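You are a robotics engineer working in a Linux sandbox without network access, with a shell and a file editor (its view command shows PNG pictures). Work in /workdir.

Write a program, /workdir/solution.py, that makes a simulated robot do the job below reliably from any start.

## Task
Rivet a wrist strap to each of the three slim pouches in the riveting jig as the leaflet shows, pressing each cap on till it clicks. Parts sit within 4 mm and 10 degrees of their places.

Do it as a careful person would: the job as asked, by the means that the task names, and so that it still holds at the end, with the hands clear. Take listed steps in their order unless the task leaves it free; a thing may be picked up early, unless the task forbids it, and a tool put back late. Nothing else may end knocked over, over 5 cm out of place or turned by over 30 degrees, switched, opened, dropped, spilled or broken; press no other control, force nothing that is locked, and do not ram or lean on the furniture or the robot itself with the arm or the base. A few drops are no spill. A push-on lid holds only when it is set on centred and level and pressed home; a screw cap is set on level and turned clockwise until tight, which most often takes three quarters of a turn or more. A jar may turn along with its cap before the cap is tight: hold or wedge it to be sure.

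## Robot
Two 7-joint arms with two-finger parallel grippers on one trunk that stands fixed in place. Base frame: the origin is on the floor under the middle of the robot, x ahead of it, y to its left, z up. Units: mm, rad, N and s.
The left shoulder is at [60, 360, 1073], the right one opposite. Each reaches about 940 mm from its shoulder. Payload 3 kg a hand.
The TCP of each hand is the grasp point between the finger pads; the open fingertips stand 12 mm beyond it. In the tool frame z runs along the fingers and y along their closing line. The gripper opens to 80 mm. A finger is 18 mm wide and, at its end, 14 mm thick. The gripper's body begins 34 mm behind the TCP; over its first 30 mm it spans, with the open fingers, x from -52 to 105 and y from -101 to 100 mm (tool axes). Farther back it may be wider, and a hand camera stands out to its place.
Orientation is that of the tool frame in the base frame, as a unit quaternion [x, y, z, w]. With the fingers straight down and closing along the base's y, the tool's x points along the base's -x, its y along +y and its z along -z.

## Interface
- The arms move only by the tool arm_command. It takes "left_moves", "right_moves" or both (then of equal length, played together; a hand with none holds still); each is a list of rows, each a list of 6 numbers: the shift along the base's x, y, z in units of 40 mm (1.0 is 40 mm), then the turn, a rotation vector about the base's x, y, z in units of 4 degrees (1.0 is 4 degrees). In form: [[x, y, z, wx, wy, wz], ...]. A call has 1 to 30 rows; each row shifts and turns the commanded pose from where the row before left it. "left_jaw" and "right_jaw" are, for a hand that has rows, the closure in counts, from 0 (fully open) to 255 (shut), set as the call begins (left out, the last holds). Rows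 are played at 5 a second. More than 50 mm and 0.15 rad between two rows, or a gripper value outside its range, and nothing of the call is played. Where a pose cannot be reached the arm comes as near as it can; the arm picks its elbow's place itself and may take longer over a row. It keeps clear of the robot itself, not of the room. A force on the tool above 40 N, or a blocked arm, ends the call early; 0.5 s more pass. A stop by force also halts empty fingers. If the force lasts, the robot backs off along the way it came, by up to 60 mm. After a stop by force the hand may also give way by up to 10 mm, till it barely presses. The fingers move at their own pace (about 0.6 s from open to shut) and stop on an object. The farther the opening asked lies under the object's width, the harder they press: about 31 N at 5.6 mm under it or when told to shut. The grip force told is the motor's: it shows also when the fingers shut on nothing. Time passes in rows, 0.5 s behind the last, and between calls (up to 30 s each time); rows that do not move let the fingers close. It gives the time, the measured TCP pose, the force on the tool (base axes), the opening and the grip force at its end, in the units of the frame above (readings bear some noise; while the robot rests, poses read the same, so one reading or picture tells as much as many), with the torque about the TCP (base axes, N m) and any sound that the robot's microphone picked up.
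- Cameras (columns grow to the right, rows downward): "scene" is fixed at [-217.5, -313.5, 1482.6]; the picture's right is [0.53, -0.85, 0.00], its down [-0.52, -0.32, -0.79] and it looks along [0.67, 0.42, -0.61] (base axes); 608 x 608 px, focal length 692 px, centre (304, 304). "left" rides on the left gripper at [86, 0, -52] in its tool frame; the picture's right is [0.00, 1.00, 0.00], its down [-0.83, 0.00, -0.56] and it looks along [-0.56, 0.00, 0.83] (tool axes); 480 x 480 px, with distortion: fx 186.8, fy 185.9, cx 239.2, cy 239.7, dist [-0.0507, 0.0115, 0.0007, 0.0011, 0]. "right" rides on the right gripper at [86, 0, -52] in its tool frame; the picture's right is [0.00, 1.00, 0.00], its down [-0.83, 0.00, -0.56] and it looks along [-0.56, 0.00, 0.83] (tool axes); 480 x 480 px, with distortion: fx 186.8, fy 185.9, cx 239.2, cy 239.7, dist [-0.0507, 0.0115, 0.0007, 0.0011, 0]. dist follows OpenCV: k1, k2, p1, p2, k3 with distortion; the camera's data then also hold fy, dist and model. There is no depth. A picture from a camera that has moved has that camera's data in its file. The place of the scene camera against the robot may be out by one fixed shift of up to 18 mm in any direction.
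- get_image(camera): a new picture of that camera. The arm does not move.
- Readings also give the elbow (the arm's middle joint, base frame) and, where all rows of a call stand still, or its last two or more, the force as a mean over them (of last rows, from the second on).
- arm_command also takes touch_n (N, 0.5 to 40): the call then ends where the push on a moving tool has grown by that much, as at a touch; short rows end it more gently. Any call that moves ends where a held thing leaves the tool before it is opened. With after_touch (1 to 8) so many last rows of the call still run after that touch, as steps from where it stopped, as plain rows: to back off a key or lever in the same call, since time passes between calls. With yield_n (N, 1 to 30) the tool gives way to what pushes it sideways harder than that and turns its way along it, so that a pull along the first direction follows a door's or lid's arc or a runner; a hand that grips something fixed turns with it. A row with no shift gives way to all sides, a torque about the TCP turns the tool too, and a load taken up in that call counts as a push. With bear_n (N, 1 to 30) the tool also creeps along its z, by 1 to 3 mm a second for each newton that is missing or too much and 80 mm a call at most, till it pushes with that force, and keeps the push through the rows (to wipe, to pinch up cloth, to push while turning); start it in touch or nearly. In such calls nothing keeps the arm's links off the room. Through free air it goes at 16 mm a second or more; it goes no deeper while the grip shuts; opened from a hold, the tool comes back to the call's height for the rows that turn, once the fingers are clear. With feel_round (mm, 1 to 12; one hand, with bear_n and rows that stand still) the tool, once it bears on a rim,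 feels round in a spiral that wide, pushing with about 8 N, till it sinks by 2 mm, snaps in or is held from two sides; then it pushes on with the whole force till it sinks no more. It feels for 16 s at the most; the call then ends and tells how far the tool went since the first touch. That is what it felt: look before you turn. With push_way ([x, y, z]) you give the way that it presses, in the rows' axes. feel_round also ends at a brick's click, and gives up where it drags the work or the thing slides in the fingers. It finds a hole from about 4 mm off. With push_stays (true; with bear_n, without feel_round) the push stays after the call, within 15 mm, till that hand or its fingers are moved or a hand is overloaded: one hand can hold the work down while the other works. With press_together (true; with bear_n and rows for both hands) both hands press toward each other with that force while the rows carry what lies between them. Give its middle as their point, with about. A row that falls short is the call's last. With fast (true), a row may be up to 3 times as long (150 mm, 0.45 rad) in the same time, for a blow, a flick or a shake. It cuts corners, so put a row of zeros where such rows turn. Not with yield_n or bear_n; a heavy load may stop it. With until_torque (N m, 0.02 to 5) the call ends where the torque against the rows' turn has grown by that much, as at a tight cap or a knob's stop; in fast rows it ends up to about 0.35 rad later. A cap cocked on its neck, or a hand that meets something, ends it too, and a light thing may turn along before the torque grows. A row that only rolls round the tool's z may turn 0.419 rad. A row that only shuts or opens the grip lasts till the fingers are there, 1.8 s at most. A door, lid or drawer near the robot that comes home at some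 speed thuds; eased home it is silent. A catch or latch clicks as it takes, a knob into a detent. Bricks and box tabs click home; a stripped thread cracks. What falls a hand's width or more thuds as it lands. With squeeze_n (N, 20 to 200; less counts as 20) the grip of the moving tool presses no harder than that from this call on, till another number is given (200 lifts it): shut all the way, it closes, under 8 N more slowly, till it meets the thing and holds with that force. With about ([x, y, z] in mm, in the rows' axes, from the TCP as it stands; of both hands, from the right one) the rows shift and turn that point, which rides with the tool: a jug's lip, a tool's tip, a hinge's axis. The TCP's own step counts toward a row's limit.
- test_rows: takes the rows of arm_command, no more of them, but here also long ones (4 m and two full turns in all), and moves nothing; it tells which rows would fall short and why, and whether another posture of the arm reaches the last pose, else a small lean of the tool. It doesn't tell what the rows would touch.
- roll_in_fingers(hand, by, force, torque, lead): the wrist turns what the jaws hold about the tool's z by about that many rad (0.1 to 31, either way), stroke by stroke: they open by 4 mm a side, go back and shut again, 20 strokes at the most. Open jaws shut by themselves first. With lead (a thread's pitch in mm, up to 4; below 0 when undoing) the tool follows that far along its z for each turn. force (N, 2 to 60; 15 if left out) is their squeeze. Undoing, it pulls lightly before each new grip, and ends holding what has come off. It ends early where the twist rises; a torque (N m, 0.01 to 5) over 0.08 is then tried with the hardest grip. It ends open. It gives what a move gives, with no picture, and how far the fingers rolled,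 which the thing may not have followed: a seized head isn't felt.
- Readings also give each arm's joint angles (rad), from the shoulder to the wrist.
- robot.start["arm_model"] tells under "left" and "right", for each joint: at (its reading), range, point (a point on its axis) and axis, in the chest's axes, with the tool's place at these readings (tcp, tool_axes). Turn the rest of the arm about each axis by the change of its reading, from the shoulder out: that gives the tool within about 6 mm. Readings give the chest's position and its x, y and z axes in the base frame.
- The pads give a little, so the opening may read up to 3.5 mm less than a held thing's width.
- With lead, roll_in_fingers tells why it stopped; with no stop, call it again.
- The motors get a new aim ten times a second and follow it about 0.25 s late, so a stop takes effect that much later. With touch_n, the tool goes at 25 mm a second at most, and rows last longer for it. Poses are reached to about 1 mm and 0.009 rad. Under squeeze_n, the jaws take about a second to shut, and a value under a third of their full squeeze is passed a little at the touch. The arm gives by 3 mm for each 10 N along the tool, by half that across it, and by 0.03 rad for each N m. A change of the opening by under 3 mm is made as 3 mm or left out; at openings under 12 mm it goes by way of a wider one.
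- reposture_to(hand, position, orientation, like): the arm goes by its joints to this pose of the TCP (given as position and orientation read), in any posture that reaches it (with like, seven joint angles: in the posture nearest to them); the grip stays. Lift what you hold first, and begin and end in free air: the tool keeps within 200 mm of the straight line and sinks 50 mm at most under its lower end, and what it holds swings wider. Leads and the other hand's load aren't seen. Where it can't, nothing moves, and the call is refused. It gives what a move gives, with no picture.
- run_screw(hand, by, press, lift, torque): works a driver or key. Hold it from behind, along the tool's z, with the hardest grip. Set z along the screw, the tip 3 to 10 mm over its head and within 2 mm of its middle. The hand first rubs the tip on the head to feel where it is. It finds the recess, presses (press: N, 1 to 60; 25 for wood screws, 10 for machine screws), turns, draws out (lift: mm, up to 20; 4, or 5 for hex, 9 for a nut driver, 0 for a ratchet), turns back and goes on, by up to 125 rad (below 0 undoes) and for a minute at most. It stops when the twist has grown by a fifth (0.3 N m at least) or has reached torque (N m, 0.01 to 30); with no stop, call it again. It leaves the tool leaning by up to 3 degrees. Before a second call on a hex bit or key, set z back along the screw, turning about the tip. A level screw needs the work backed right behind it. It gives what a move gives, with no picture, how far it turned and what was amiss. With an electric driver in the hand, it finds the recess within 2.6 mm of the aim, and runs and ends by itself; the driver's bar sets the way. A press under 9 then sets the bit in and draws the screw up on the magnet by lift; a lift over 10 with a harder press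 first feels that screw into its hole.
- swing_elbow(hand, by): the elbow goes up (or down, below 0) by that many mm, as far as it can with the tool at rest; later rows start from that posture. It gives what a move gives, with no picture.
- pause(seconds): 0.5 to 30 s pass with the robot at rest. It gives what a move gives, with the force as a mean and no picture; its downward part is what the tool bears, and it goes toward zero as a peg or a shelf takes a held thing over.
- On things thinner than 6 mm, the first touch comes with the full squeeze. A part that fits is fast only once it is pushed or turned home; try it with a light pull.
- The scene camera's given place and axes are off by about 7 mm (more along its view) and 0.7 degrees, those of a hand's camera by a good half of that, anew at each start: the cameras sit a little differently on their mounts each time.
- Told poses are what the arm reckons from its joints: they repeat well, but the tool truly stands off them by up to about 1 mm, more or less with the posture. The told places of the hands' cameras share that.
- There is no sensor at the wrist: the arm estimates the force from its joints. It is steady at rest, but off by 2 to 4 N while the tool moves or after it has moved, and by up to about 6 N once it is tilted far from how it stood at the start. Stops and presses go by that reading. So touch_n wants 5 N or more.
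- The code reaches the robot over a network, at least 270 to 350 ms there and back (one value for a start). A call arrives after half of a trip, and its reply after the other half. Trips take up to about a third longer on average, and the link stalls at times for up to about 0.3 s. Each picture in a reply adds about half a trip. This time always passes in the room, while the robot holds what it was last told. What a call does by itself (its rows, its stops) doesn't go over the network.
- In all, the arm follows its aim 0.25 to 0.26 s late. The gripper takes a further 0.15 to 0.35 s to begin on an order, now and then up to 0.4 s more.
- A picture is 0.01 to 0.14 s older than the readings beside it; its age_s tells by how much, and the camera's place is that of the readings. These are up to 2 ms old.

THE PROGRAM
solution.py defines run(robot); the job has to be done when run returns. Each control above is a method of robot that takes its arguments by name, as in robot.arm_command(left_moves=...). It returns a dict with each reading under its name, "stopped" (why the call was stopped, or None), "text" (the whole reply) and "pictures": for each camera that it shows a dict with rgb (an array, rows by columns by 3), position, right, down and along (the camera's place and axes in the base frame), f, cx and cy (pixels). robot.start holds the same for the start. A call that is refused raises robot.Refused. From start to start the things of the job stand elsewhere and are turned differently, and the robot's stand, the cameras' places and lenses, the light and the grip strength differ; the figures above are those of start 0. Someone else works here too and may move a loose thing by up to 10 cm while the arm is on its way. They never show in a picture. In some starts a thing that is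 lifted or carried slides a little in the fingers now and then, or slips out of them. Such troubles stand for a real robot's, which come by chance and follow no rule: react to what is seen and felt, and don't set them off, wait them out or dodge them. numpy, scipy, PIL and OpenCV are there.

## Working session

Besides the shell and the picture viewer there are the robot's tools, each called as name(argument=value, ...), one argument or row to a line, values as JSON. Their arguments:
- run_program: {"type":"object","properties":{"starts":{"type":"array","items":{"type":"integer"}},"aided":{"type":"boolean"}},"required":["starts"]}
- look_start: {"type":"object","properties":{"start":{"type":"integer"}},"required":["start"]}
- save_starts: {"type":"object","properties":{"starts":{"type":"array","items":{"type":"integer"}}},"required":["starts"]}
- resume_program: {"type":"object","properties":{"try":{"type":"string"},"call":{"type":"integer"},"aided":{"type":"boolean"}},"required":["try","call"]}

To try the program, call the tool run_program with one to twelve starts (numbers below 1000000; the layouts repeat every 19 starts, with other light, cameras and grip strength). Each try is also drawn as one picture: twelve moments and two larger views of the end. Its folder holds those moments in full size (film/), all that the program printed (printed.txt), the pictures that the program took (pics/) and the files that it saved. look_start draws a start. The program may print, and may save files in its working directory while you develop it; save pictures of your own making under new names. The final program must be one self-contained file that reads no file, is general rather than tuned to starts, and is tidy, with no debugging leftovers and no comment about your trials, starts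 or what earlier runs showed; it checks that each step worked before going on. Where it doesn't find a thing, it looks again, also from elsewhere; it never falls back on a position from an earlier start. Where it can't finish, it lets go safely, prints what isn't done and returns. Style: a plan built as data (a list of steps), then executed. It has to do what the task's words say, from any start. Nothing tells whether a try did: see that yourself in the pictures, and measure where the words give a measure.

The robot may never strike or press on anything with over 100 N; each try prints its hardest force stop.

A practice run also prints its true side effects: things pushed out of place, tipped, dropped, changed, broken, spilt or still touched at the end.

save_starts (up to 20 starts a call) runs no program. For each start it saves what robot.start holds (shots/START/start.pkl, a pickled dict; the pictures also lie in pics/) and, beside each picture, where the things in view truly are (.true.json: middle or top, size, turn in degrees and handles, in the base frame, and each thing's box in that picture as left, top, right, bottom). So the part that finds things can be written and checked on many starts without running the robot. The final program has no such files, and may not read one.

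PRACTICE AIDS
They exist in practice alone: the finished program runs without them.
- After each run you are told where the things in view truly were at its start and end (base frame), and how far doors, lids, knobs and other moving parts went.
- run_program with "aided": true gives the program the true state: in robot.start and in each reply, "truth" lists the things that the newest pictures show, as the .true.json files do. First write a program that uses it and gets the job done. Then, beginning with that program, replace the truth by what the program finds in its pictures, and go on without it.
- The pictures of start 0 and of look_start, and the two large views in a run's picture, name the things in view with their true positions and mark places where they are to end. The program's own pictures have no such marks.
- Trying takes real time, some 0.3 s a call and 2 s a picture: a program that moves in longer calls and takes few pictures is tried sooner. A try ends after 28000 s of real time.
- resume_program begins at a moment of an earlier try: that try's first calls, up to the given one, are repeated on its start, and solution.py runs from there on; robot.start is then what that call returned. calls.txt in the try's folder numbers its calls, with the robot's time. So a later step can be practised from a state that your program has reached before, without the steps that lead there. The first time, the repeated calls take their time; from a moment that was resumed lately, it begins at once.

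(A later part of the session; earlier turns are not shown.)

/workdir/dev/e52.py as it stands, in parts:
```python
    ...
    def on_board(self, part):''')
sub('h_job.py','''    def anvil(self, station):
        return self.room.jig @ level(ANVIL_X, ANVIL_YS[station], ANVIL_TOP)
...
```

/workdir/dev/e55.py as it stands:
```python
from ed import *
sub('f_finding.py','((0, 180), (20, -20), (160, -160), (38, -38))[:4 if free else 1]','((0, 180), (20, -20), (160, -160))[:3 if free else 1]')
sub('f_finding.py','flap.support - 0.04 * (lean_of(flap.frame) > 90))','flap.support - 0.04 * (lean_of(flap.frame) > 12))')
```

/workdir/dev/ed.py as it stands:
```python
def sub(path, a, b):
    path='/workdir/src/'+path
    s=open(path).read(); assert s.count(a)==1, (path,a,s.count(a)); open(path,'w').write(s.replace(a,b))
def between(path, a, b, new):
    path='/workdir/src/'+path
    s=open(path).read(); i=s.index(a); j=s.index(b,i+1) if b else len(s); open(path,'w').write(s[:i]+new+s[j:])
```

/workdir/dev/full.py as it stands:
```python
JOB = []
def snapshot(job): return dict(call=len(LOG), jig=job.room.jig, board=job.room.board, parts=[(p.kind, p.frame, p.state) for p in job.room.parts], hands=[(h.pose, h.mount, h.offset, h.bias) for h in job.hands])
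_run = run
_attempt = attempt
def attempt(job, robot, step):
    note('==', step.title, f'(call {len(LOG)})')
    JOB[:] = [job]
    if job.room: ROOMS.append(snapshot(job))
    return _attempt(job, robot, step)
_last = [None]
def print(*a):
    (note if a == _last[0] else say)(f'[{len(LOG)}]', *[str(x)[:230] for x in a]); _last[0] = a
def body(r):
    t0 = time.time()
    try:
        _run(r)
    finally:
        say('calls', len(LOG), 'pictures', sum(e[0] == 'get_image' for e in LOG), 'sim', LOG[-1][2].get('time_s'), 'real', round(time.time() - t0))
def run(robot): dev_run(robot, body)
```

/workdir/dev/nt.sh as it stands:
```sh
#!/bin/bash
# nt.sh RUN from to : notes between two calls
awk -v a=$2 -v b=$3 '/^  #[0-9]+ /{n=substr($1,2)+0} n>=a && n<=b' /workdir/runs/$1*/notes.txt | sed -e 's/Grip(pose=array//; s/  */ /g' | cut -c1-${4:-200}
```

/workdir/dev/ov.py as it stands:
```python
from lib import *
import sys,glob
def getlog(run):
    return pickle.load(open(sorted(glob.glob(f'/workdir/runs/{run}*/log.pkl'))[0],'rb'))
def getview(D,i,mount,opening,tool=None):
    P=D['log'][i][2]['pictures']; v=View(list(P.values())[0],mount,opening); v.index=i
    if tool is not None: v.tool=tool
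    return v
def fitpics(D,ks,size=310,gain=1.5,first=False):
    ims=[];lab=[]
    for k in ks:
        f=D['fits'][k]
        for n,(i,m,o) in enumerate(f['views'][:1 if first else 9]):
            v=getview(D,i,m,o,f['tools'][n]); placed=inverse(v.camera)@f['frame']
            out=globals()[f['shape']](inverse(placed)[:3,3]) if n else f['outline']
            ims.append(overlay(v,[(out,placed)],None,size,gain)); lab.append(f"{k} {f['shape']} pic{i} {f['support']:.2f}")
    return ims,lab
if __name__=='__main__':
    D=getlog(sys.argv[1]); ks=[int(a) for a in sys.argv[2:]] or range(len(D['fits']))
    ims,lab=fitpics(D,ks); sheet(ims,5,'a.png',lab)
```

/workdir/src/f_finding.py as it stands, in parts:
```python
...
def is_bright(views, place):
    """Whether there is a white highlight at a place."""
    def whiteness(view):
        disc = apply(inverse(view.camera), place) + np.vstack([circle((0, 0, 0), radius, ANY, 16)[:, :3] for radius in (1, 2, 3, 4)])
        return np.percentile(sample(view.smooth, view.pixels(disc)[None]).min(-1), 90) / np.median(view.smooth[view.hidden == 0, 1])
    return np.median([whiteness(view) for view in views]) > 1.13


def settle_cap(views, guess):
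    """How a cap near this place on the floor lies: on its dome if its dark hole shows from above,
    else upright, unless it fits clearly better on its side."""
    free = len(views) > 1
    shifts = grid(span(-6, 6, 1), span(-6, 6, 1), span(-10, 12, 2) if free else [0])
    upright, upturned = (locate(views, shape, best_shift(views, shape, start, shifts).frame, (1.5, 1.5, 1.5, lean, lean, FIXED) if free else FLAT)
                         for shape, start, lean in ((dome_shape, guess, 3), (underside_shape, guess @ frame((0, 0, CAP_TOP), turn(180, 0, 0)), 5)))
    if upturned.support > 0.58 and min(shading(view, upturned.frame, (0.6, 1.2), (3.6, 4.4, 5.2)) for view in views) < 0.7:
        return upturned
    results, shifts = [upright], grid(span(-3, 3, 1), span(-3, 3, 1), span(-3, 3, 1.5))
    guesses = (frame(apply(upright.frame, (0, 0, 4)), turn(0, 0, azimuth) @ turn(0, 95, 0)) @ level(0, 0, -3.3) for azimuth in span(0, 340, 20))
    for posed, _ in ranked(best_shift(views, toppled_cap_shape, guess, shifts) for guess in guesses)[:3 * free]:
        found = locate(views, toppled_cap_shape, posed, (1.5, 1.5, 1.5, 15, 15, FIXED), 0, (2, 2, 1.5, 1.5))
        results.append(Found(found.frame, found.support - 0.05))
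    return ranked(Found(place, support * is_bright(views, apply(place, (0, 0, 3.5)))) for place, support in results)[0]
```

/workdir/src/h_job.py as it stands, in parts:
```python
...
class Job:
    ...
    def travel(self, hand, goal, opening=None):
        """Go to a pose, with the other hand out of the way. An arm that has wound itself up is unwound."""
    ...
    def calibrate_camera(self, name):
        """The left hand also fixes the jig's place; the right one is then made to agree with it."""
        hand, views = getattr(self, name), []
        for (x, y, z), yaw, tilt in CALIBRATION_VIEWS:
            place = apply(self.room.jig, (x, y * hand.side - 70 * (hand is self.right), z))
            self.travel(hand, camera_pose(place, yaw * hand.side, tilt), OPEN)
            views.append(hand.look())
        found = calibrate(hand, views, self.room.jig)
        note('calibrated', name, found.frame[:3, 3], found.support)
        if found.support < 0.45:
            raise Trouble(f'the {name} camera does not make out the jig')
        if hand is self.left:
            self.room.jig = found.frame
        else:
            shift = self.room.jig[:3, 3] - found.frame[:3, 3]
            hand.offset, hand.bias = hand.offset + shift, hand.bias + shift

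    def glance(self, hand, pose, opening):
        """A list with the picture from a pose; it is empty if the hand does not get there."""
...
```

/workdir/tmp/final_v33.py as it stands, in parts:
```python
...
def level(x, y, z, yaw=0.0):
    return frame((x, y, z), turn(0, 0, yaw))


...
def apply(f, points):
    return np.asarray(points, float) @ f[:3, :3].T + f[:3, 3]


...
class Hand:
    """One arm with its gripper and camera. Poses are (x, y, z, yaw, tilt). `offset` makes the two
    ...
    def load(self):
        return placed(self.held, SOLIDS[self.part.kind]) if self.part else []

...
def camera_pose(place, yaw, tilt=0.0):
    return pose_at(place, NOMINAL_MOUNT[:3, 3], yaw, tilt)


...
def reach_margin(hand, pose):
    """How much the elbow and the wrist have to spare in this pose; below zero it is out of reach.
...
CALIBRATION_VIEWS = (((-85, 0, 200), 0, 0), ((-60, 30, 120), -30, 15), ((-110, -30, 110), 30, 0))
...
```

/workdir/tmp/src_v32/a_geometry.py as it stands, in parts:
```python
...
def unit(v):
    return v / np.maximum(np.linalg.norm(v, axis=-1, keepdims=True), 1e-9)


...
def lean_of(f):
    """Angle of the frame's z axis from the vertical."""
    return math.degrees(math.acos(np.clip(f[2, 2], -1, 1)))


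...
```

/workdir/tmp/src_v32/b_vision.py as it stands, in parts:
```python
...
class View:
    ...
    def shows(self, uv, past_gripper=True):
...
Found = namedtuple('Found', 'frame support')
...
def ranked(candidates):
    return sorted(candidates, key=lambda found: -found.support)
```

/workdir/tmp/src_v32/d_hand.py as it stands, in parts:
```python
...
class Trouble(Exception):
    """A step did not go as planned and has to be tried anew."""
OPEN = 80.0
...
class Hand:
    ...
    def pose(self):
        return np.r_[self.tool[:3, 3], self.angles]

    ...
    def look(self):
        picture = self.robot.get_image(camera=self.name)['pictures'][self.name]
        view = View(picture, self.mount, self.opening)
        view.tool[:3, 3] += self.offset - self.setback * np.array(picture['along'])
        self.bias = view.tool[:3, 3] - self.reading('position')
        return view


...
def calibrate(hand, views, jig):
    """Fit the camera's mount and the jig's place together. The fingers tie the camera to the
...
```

View /workdir/runs/035_start113/film.png

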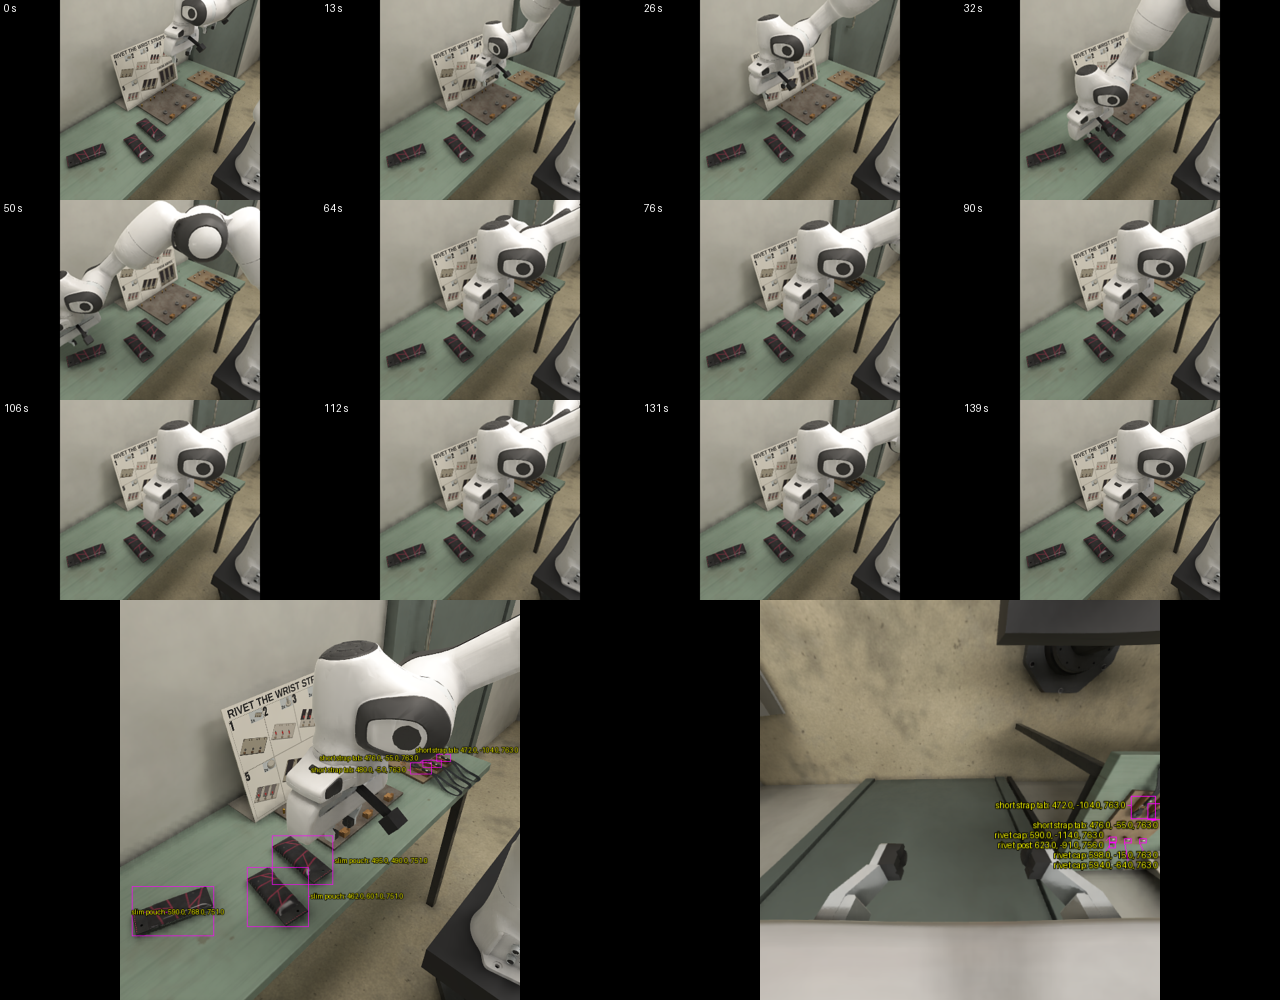

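```bash
cd /workdir/dev && cat t74.py | head -40; cat lib.py | head -30; cat > t103.py <<'EOF'
import pickle, sys, glob
from lib import *
exec(open('/workdir/tmp/final_v33.py').read())
class R: pass
d = pickle.load(open('/workdir/runs/035_start113/log.pkl','rb'))
r = R(); r.start = d['log'][0][2]
hands = Hand(r,'left'), Hand(r,'right')
for jx, jy in ((565,265),(615,115),(465,265),(515,165),(465,65),(615,265)):
  for hand in hands:
    out=[]
    for (x, y, z), yaw, tilt in CALIBRATION_VIEWS:
        place = apply(level(jx,jy,740), (x, y * hand.side - 70 * (hand.side<0), z))
        p = camera_pose(place, yaw * hand.side, tilt)
        out.append((np.round(p), round(reach_margin(hand,p))))
    print(jx,jy,hand.name,out)
EOF
python t103.py
```

```text
from ov import *
import time
def setup(run,k=-1,call=None):
    D=getlog(run); R=D['rooms'][k] if call is None else [r for r in D['rooms'] if r['call']<=call][-1]
    room=Room(R['jig']); room.board=R['board']
    for kind,f,s in R['parts']:
        p=Part(kind,f); p.state=s; room.parts.append(p)
    fake=type('R',(),{'start':D['log'][0][2]})(); hands=[Hand(fake,n) for n in ('right','left')]
    return D,room,hands
if __name__=='__main__':
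    D,room,hands=setup('029_start101',call=108)
    p=[p for p in room.parts if p.kind=='post' and p.state=='loose'][0]
    print(p.position,yaw_of(room.jig),apply(inverse(room.jig),p.position),apply(inverse(room.jig),room.board[:3,3]))
    h=hands[0]
    grips=[g._replace(pose=wound(h,g.pose)) for g in post_grips(p.frame)]
    gaps=room.gaps(h,[g.pose for g in grips],40,only_tall=True)
    for k in np.argsort(-gaps)[:14]:
        g=grips[k]; t,l=room.gaps(h,[g.pose,raised(g.pose,3)],g.opening,(),p)
        print(apply(inverse(tool_frame(g.pose)),p.position).round(),g.pose[3:],g.opening,gaps[k].round(1),t,l,round(reach_margin(h,g.pose)),room.way_out(h,g.pose,g.opening,(),p) is not None)
import glob as _g
for _f in sorted(_g.glob('/workdir/src/[a-y]_*.py')):
    exec(compile(open(_f).read(), _f, 'exec'))
import pickle
from view import *
np.set_printoptions(precision=2,suppress=True,linewidth=200)
def overlay(view, items, box=None, s=5, gain=1.5, pad=12):
    marks=[]
    for k,(outline,placed) in enumerate(items):
        uv,n=trace(view,outline,placed)
        ok=view.shows(uv)
        marks+= [(u,v,[(255,0,0),(0,255,0),(255,255,0),(0,255,255)][k%4] if o else (255,0,255)) for (u,v),o in zip(uv,ok)]
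    if box is None:
        a=np.array([m[:2] for m in marks]); c=(a.min(0)+a.max(0))/2; r=int((a.max(0)-a.min(0)).max()/2+pad)
        box=(int(c[0]-r),int(c[1]-r),int(c[0]+r),int(c[1]+r))
        if s>50: s=s/(2*r)
    import view as V
    return V.grid(view.rgb,box,s,gain,0,marks)
grid=lambda *r: np.array(list(itertools.product(*r)),float)
def ray(v,u,w):
    K=np.array([[v.focal[0],0,v.centre[0]],[0,v.focal[1],v.centre[1]],[0,0,1.]])
    n=cv2.undistortPointsIter(np.array([[[u,w]]],float),K,np.array(v.dist),None,None,(3,30,1e-9))[0,0]
    return v.camera[:3,3],unit(v.camera[:3,:3]@np.r_[n,1])
def onplane(v,u,w,axis,val):
    o,d=ray(v,u,w); return o+d*(val-o[axis])/d[axis]
def cross2(a,b):
    (o,d),(p,e)=a,b; t=np.linalg.solve(np.c_[d[:2],-e[:2]],(p-o)[:2]); return (o+d*t[0])[:2]
565 265 left [(array([566., 265., 888.,   0.,   0.]), 213), (array([566., 260., 787., -30.,  15.]), 210), (array([530., 278., 798.,  30.,   0.]), 180)]
565 265 right [(array([566., 195., 888.,   0.,   0.]), 31), (array([566., 200., 787.,  30.,  15.]), -28), (array([530., 182., 798., -30.,   0.]), 62)]
615 115 left [(array([616., 115., 888.,   0.,   0.]), 175), (array([616., 110., 787., -30.,  15.]), 114), (array([580., 128., 798.,  30.,   0.]), 168)]
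615 115 right [(array([616.,  45., 888.,   0.,   0.]), 94), (array([616.,  50., 787.,  30.,  15.]), 33), (array([580.,  32., 798., -30.,   0.]), 128)]
465 265 left [(array([466., 265., 888.,   0.,   0.]), 115), (array([466., 260., 787., -30.,  15.]), 174), (array([430., 278., 798.,  30.,   0.]), 84)]
465 265 right [(array([466., 195., 888.,   0.,   0.]), 95), (array([466., 200., 787.,  30.,  15.]), 37), (array([430., 182., 798., -30.,   0.]), 73)]
515 165 left [(array([516., 165., 888.,   0.,   0.]), 194), (array([516., 160., 787., -30.,  15.]), 225), (array([480., 178., 798.,  30.,   0.]), 161)]
515 165 right [(array([516.,  95., 888.,   0.,   0.]), 138), (array([516., 100., 787.,  30.,  15.]), 78), (array([480.,  82., 798., -30.,   0.]), 101)]
465 65 left [(array([466.,  65., 888.,   0.,   0.]), 200), (array([466.,  60., 787., -30.,  15.]), 218), (array([430.,  78., 798.,  30.,   0.]), 128)]
465 65 right [(array([466.,  -5., 888.,   0.,   0.]), 207), (array([466.,  -0., 787.,  30.,  15.]), 181), (array([430., -18., 798., -30.,   0.]), 112)]
615 265 left [(array([616., 265., 888.,   0.,   0.]), 218), (array([616., 260., 787., -30.,  15.]), 161), (array([580., 278., 798.,  30.,   0.]), 213)]
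615 265 right [(array([616., 195., 888.,   0.,   0.]), -3), (array([616., 200., 787.,  30.,  15.]), -63), (array([580., 182., 798., -30.,   0.]), 29)]
```

```bash
cd /workdir/dev && python - <<'EOF'
from ed import *
sub('h_job.py', """            place = apply(self.room.jig, (x, y * hand.side - 70 * (hand is self.right), z))
            self.travel(hand, camera_pose(place, yaw * hand.side, tilt), OPEN)
            views.append(hand.look())
        found = calibrate(hand, views, self.room.jig)
""", """            pose = camera_pose(apply(self.room.jig, (x, y * hand.side - 70 * (hand is self.right), z)), yaw * hand.side, tilt)
            pose[:2] += unit(hand.shoulder[:2] - pose[:2]) * max(0, 10 - reach_margin(hand, pose))
            views += self.glance(hand, pose, OPEN)
        if len(views) < 2:
            raise Trouble(f'the {name} camera does not get near the jig')
        found = calibrate(hand, views, self.room.jig)
""")
EOF
./nt.sh 035_start115 150 215 170 | grep -v "^ #.*get_image" | head -110
```

```text
 #150 t=299.9 l [390.9, 721.6, 757.5] F [-3.1, -0.3, -1.7] w 67.3 {'touch_n': 8} 
 #151 t=302.3 l [390.9, 721.6, 757.8] F [-3.0, -1.9, -0.8] w 45.5 {'left_jaw': 128} 
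 #152 t=303.6 l [390.3, 721.7, 795.2] F [-1.3, -0.4, -3.9] w 45.5 
 #153 t=309.5 l [488.3, 246.7, 794.7] F [-2.1, -1.0, -4.1] w 45.5 
 #154 t=311.4 l [491.7, 227.1, 794.1] F [-0.4, 0.2, -4.6] w 45.5 {'touch_n': 10} 
 fit110 post_shape pics [155] at [420.21 214.92 756.93] yaw 0.0 lean 0.0 moved [ 0.44 0.01 -0. ] support 0.54
 fit111 <lambda> pics [155] at [436.77 217.97 778.8 ] yaw -0.2 lean 0.2 moved [ 0.11 2.17 -0.98] support 0.69
 #156 t=313.4 l [476.5, 223.7, 785.3] F [0.0, -1.3, -3.4] w 45.5 
 #157 t=314.9 l [475.4, 224.6, 779.9] F [-1.2, -1.8, -2.4] w 45.5 
 #158 t=316.5 l [475.5, 224.5, 779.0] F [-2.2, -0.8, -1.6] w 45.5 {'touch_n': 5} stopped in row 4 (left hand): the force on the tool changed by as much as was asked; the 
height pouch 14.8 off [-0.5 0.32] left
 #159 t=317.6 l [475.4, 224.2, 782.0] F [-1.3, -1.9, -3.6] w 45.5 
 #160 t=318.6 l [475.9, 225.1, 781.8] F [-3.0, -3.5, -5.3] w 45.5 
 #161 t=320.4 l [475.6, 225.1, 779.3] F [-1.9, -1.9, -3.1] w 45.5 {'touch_n': 5} stopped in row 5 (left hand): the force on the tool changed by as much as was asked; the 
height pouch 15.1 off [-0.33 0.48] left
 #162 t=321.5 l [475.5, 224.9, 781.7] F [-0.9, -2.9, -4.0] w 45.5 
 #163 t=322.8 l [475.6, 223.7, 782.7] F [-0.8, -0.9, -3.2] w 45.5 
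 #164 t=325.0 l [476.5, 222.9, 778.7] F [-1.0, -1.0, -1.6] w 45.5 {'touch_n': 5} stopped in row 6 (left hand): the force on the tool changed by as much as was asked; the 
height pouch 14.5 off [ 0.5 -1.28] left
 #165 t=326.1 l [476.1, 223.1, 781.8] F [-3.0, -1.9, -3.8] w 45.5 
 #166 t=327.1 l [476.2, 224.6, 783.1] F [-2.7, -1.6, -4.2] w 45.5 
 #167 t=329.3 l [476.4, 225.1, 778.9] F [-2.5, -2.2, -1.9] w 45.5 {'touch_n': 5} stopped in row 6 (left hand): the force on the tool changed by as much as was asked; the 
height pouch 14.7 off [0.4 0.92] left
 #168 t=330.4 l [476.3, 225.2, 781.8] F [-2.2, -1.6, -3.7] w 45.5 
 #169 t=331.5 l [475.5, 224.1, 783.1] F [-0.9, -0.8, -3.8] w 45.5 
 #170 t=335.4 l [474.6, 224.1, 768.0] F [-1.0, -1.0, -2.8] w 45.5 {'touch_n': 5} stopped in row 15 (left hand): the force on the tool changed by as much as was asked; the
height pouch 3.8 off [-1.3 -0.52] left
 #171 t=337.4 l [474.6, 224.1, 767.6] F [-1.6, -1.1, -3.6] w 45.5 {'touch_n': 7} stopped in row 5 (left hand): the force on the tool changed by as much as was asked; the 
height pouch 3.4 off [-1.28 -0.33] left
 #172 t=338.8 l [475.1, 224.2, 782.4] F [-0.5, -1.3, -5.5] w 45.5 
 #173 t=339.9 l [476.6, 223.3, 782.2] F [-0.8, -0.6, -4.0] w 45.5 
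 #174 t=342.2 l [477.1, 223.3, 778.7] F [-1.4, -0.5, -2.7] w 45.5 {'touch_n': 5} stopped in row 7 (left hand): the force on the tool changed by as much as was asked; the 
height pouch 14.5 off [ 1.12 -1.18] left
 #175 t=343.2 l [477.0, 223.1, 782.1] F [-1.2, -1.2, -4.4] w 45.5 
 #176 t=344.5 l [476.1, 225.2, 782.9] F [-2.4, -1.5, -4.6] w 45.5 
 #177 t=346.6 l [475.5, 224.9, 778.6] F [-1.3, -1.4, -3.4] w 45.5 {'touch_n': 5} stopped in row 6 (left hand): the force on the tool changed by as much as was asked; the 
height pouch 14.4 off [-0.59 0.96] left
 #178 t=347.6 l [475.4, 225.1, 781.8] F [-0.9, -1.5, -4.8] w 45.5 
 #179 t=348.9 l [475.8, 223.5, 782.8] F [-1.8, -1.7, -4.5] w 45.5 
 #180 t=351.1 l [475.3, 223.4, 778.6] F [-3.4, -0.9, -1.8] w 45.5 {'touch_n': 5} stopped in row 7 (left hand): the force on the tool changed by as much as was asked; the 
height pouch 14.4 off [-0.72 -0.98] left
 #181 t=352.1 l [475.5, 223.5, 782.3] F [-1.1, -0.6, -3.5] w 45.5 
 #182 t=353.4 l [477.3, 224.5, 781.9] F [-2.5, -3.3, -4.1] w 45.5 
 #183 t=355.4 l [477.2, 224.3, 778.5] F [-1.0, -1.3, -3.9] w 45.5 {'touch_n': 5} stopped in row 6 (left hand): the force on the tool changed by as much as was asked; the 
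height pouch 14.3 off [ 1.18 -0.08] left
 #184 t=356.5 l [477.4, 224.4, 781.9] F [-2.4, -1.8, -5.2] w 45.5 
 #185 t=357.8 l [474.3, 224.6, 782.7] F [-0.9, -2.0, -3.7] w 45.5 
 #186 t=361.6 l [474.3, 224.9, 767.8] F [-1.8, -1.0, -2.7] w 45.5 {'touch_n': 5} stopped in row 15 (left hand): the force on the tool changed by as much as was asked; the
height pouch 3.6 off [-1.66 0.86] left
 #187 t=363.7 l [474.5, 224.7, 767.4] F [-3.0, -0.4, -1.7] w 45.5 {'touch_n': 7} stopped in row 6 (left hand): the force on the tool changed by as much as was asked; the 
height pouch 3.2 off [-1.37 0.6 ] left
 #188 t=365.1 l [474.8, 224.7, 782.5] F [-1.7, -1.7, -5.5] w 45.5 
 #189 t=366.5 l [474.9, 224.8, 790.6] F [-2.2, -2.0, -4.9] w 45.5 
[190] lay a pouch over the middle post: the pouch does not go into its place
== lay a pouch over the middle post (call 190)
 #190 t=369.7 l [474.5, 224.9, 794.2] F [-0.5, -1.5, -4.7] w 45.5 
 #191 t=373.2 l [476.2, 465.4, 794.4] F [-2.5, -2.4, -4.6] w 45.5 
 #192 t=374.3 l [475.9, 465.3, 780.0] F [-1.9, -2.5, -1.6] w 45.5 
 #193 t=379.0 l [476.1, 465.4, 757.5] F [-1.4, -2.1, -1.3] w 45.5 {'touch_n': 6} stopped in row 19 (left hand): the force on the tool changed by as much as was asked; the
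 #194 t=380.9 l [475.5, 465.7, 757.3] F [-1.6, -0.9, -3.2] w 69.6 {'left_jaw': 32} 
 #195 t=382.6 l [475.0, 465.7, 782.0] F [-2.3, -1.0, -3.6] w 69.6 
 #196 t=386.2 l [489.6, 473.2, 838.1] F [-1.9, -2.1, -2.6] w 29.6 {'left_jaw': 159} 
 #198 t=390.0 l [474.4, 488.9, 836.7] F [-1.3, -2.8, -2.8] w 29.6 {'left_jaw': 159} 
 fit112 either pics [197, 199] at [486.88 411.08 740.03] yaw 90.3 lean 0.6 moved [-0.04 -0.4 -0.1 ] support 0.88
 fit113 either pics [197, 199] at [486.95 411.05 740.03] yaw 90.1 lean 0.6 moved [ 0.06 -0.03 0. ] support 0.90
 fit114 either pics [197, 199] at [464.46 537.44 739.53] yaw -89.9 lean 0.4 moved [ 0.51 -1.21 -0.61] support 0.59
 fit115 either pics [197, 199] at [464.52 537.44 739.53] yaw -89.9 lean 0.4 moved [ 0.07 0. -0. ] support 0.45
 fit116 either pics [197, 199] at [464.79 411.12 761.91] yaw 90.3 lean 179.4 moved [ 1.27 -0.43 -0.22] support 0.75
 fit117 either pics [197, 199] at [464.87 411.14 761.91] yaw 90.1 lean 179.4 moved [0.08 0.02 0. ] support 0.70
 fit118 either pics [197, 199] at [486.5 537.55 761.29] yaw -90.0 lean 179.7 moved [ 0.65 1.97 -0.84] support 0.63
 fit119 either pics [197, 199] at [486.61 537.55 761.29] yaw -89.9 lean 179.7 moved [ 0.11 -0. -0. ] support 0.53
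examined pouch [473.19 472.82 740.13] -> [486.95 411.05 740.03] 90 1 0.8977272727272727
grip pouch [486.95 411.05 740.13] left ([475.86, 466.03, 755.13, 90.14, 0. ]), opening=68, width=46.5, grade=0)
 #200 t=393.4 l [475.4, 466.4, 791.5] F [-1.7, -1.6, -3.1] w 67.7 {'left_jaw': 38} 
 fit120 either pics [201] at [487.09 411.27 740.13] yaw 90.6 lean 0.0 moved [0.14 0.22 0. ] support 0.72
 #202 t=396.6 l [475.0, 466.6, 755.3] F [-2.8, -0.4, -2.0] w 67.7 {'touch_n': 8} 
 #203 t=399.4 l [475.0, 466.5, 755.4] F [-2.0, -1.2, -2.8] w 45.5 {'left_jaw': 128} 
 #204 t=400.7 l [474.8, 466.3, 795.1] F [-3.2, -1.8, -3.8] w 45.9 
 #205 t=403.3 l [486.5, 300.1, 793.9] F [-1.4, -1.7, -3.0] w 45.9 
 #206 t=407.2 l [491.5, 226.6, 794.0] F [-1.8, -1.6, -3.6] w 45.9 {'touch_n': 10} 
 fit121 post_shape pics [207] at [420.19 215.19 756.93] yaw 0.0 lean 0.0 moved [ 0.42 0.28 -0. ] support 0.58
 fit122 <lambda> pics [207] at [436.47 217.64 778.59] yaw -0.8 lean 0.9 moved [ 0.14 2. -0.44] support 0.87
 #208 t=409.3 l [475.5, 224.7, 786.2] F [-1.4, -0.9, -3.4] w 45.9 
 #209 t=410.8 l [475.4, 224.6, 780.5] F [-1.9, -1.0, -2.4] w 45.9 
 #210 t=414.9 l [475.4, 224.5, 765.3] F [-1.9, -1.5, -1.4] w 45.9 {'touch_n': 5} stopped in row 16 (left hand): the force on the tool changed by as much as was asked; the
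height pouch -0.6 off [-0.25 -0.71] left
 #211 t=416.7 l [475.4, 224.5, 765.3] F [-1.6, -1.8, -1.5] w 69.6 {'left_jaw': 32} 
 #212 t=418.4 l [475.5, 225.0, 795.3] F [-2.8, -0.8, -4.9] w 69.6 
 fit123 either pics [213] at [420.47 214.31 750.13] yaw 0.2 lean 0.0 moved [-0.12 -1.08 0. ] support 0.62
== lay a pouch over the right post (call 214)
grip pouch [272.73 457.52 740.13] left ([348.52, 456.5 , 756.47, -9.08, 20. ]), opening=68, width=46.5, grade=1)
 #214 t=421.8 l [349.6, 456.1, 794.1] F [-1.6, -1.2, -4.1] w 69.6 {'left_jaw': 38} 
 fit124 either pics [215] at [272.13 457.1 740.13] yaw -8.8 lean 0.0 moved [-0.6 -0.42 0. ] support 0.71
```

```bash
cd /workdir/dev && python - <<'EOF'
from ed import *
sub('f_finding.py', """    return ranked(Found(place, support * is_bright(views, apply(place, (0, 0, 3.5)))) for place, support in results)[0]
""", """    place, support = ranked(Found(place, support * is_bright(views, apply(place, (0, 0, 3.5)))) for place, support in results)[0]
    return Found(place, support * (1.2 if lean_of(place) > 50 else 1))
""")
sub('f_finding.py', """    else upright, unless it fits clearly better on its side.\"\"\"""", """    else upright, unless it fits clearly better on its side, where less of its outline shows.\"\"\"""")
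EOF
cd .. && dev/mk.sh dev/full.py
```

```text
2139 solution.py
```

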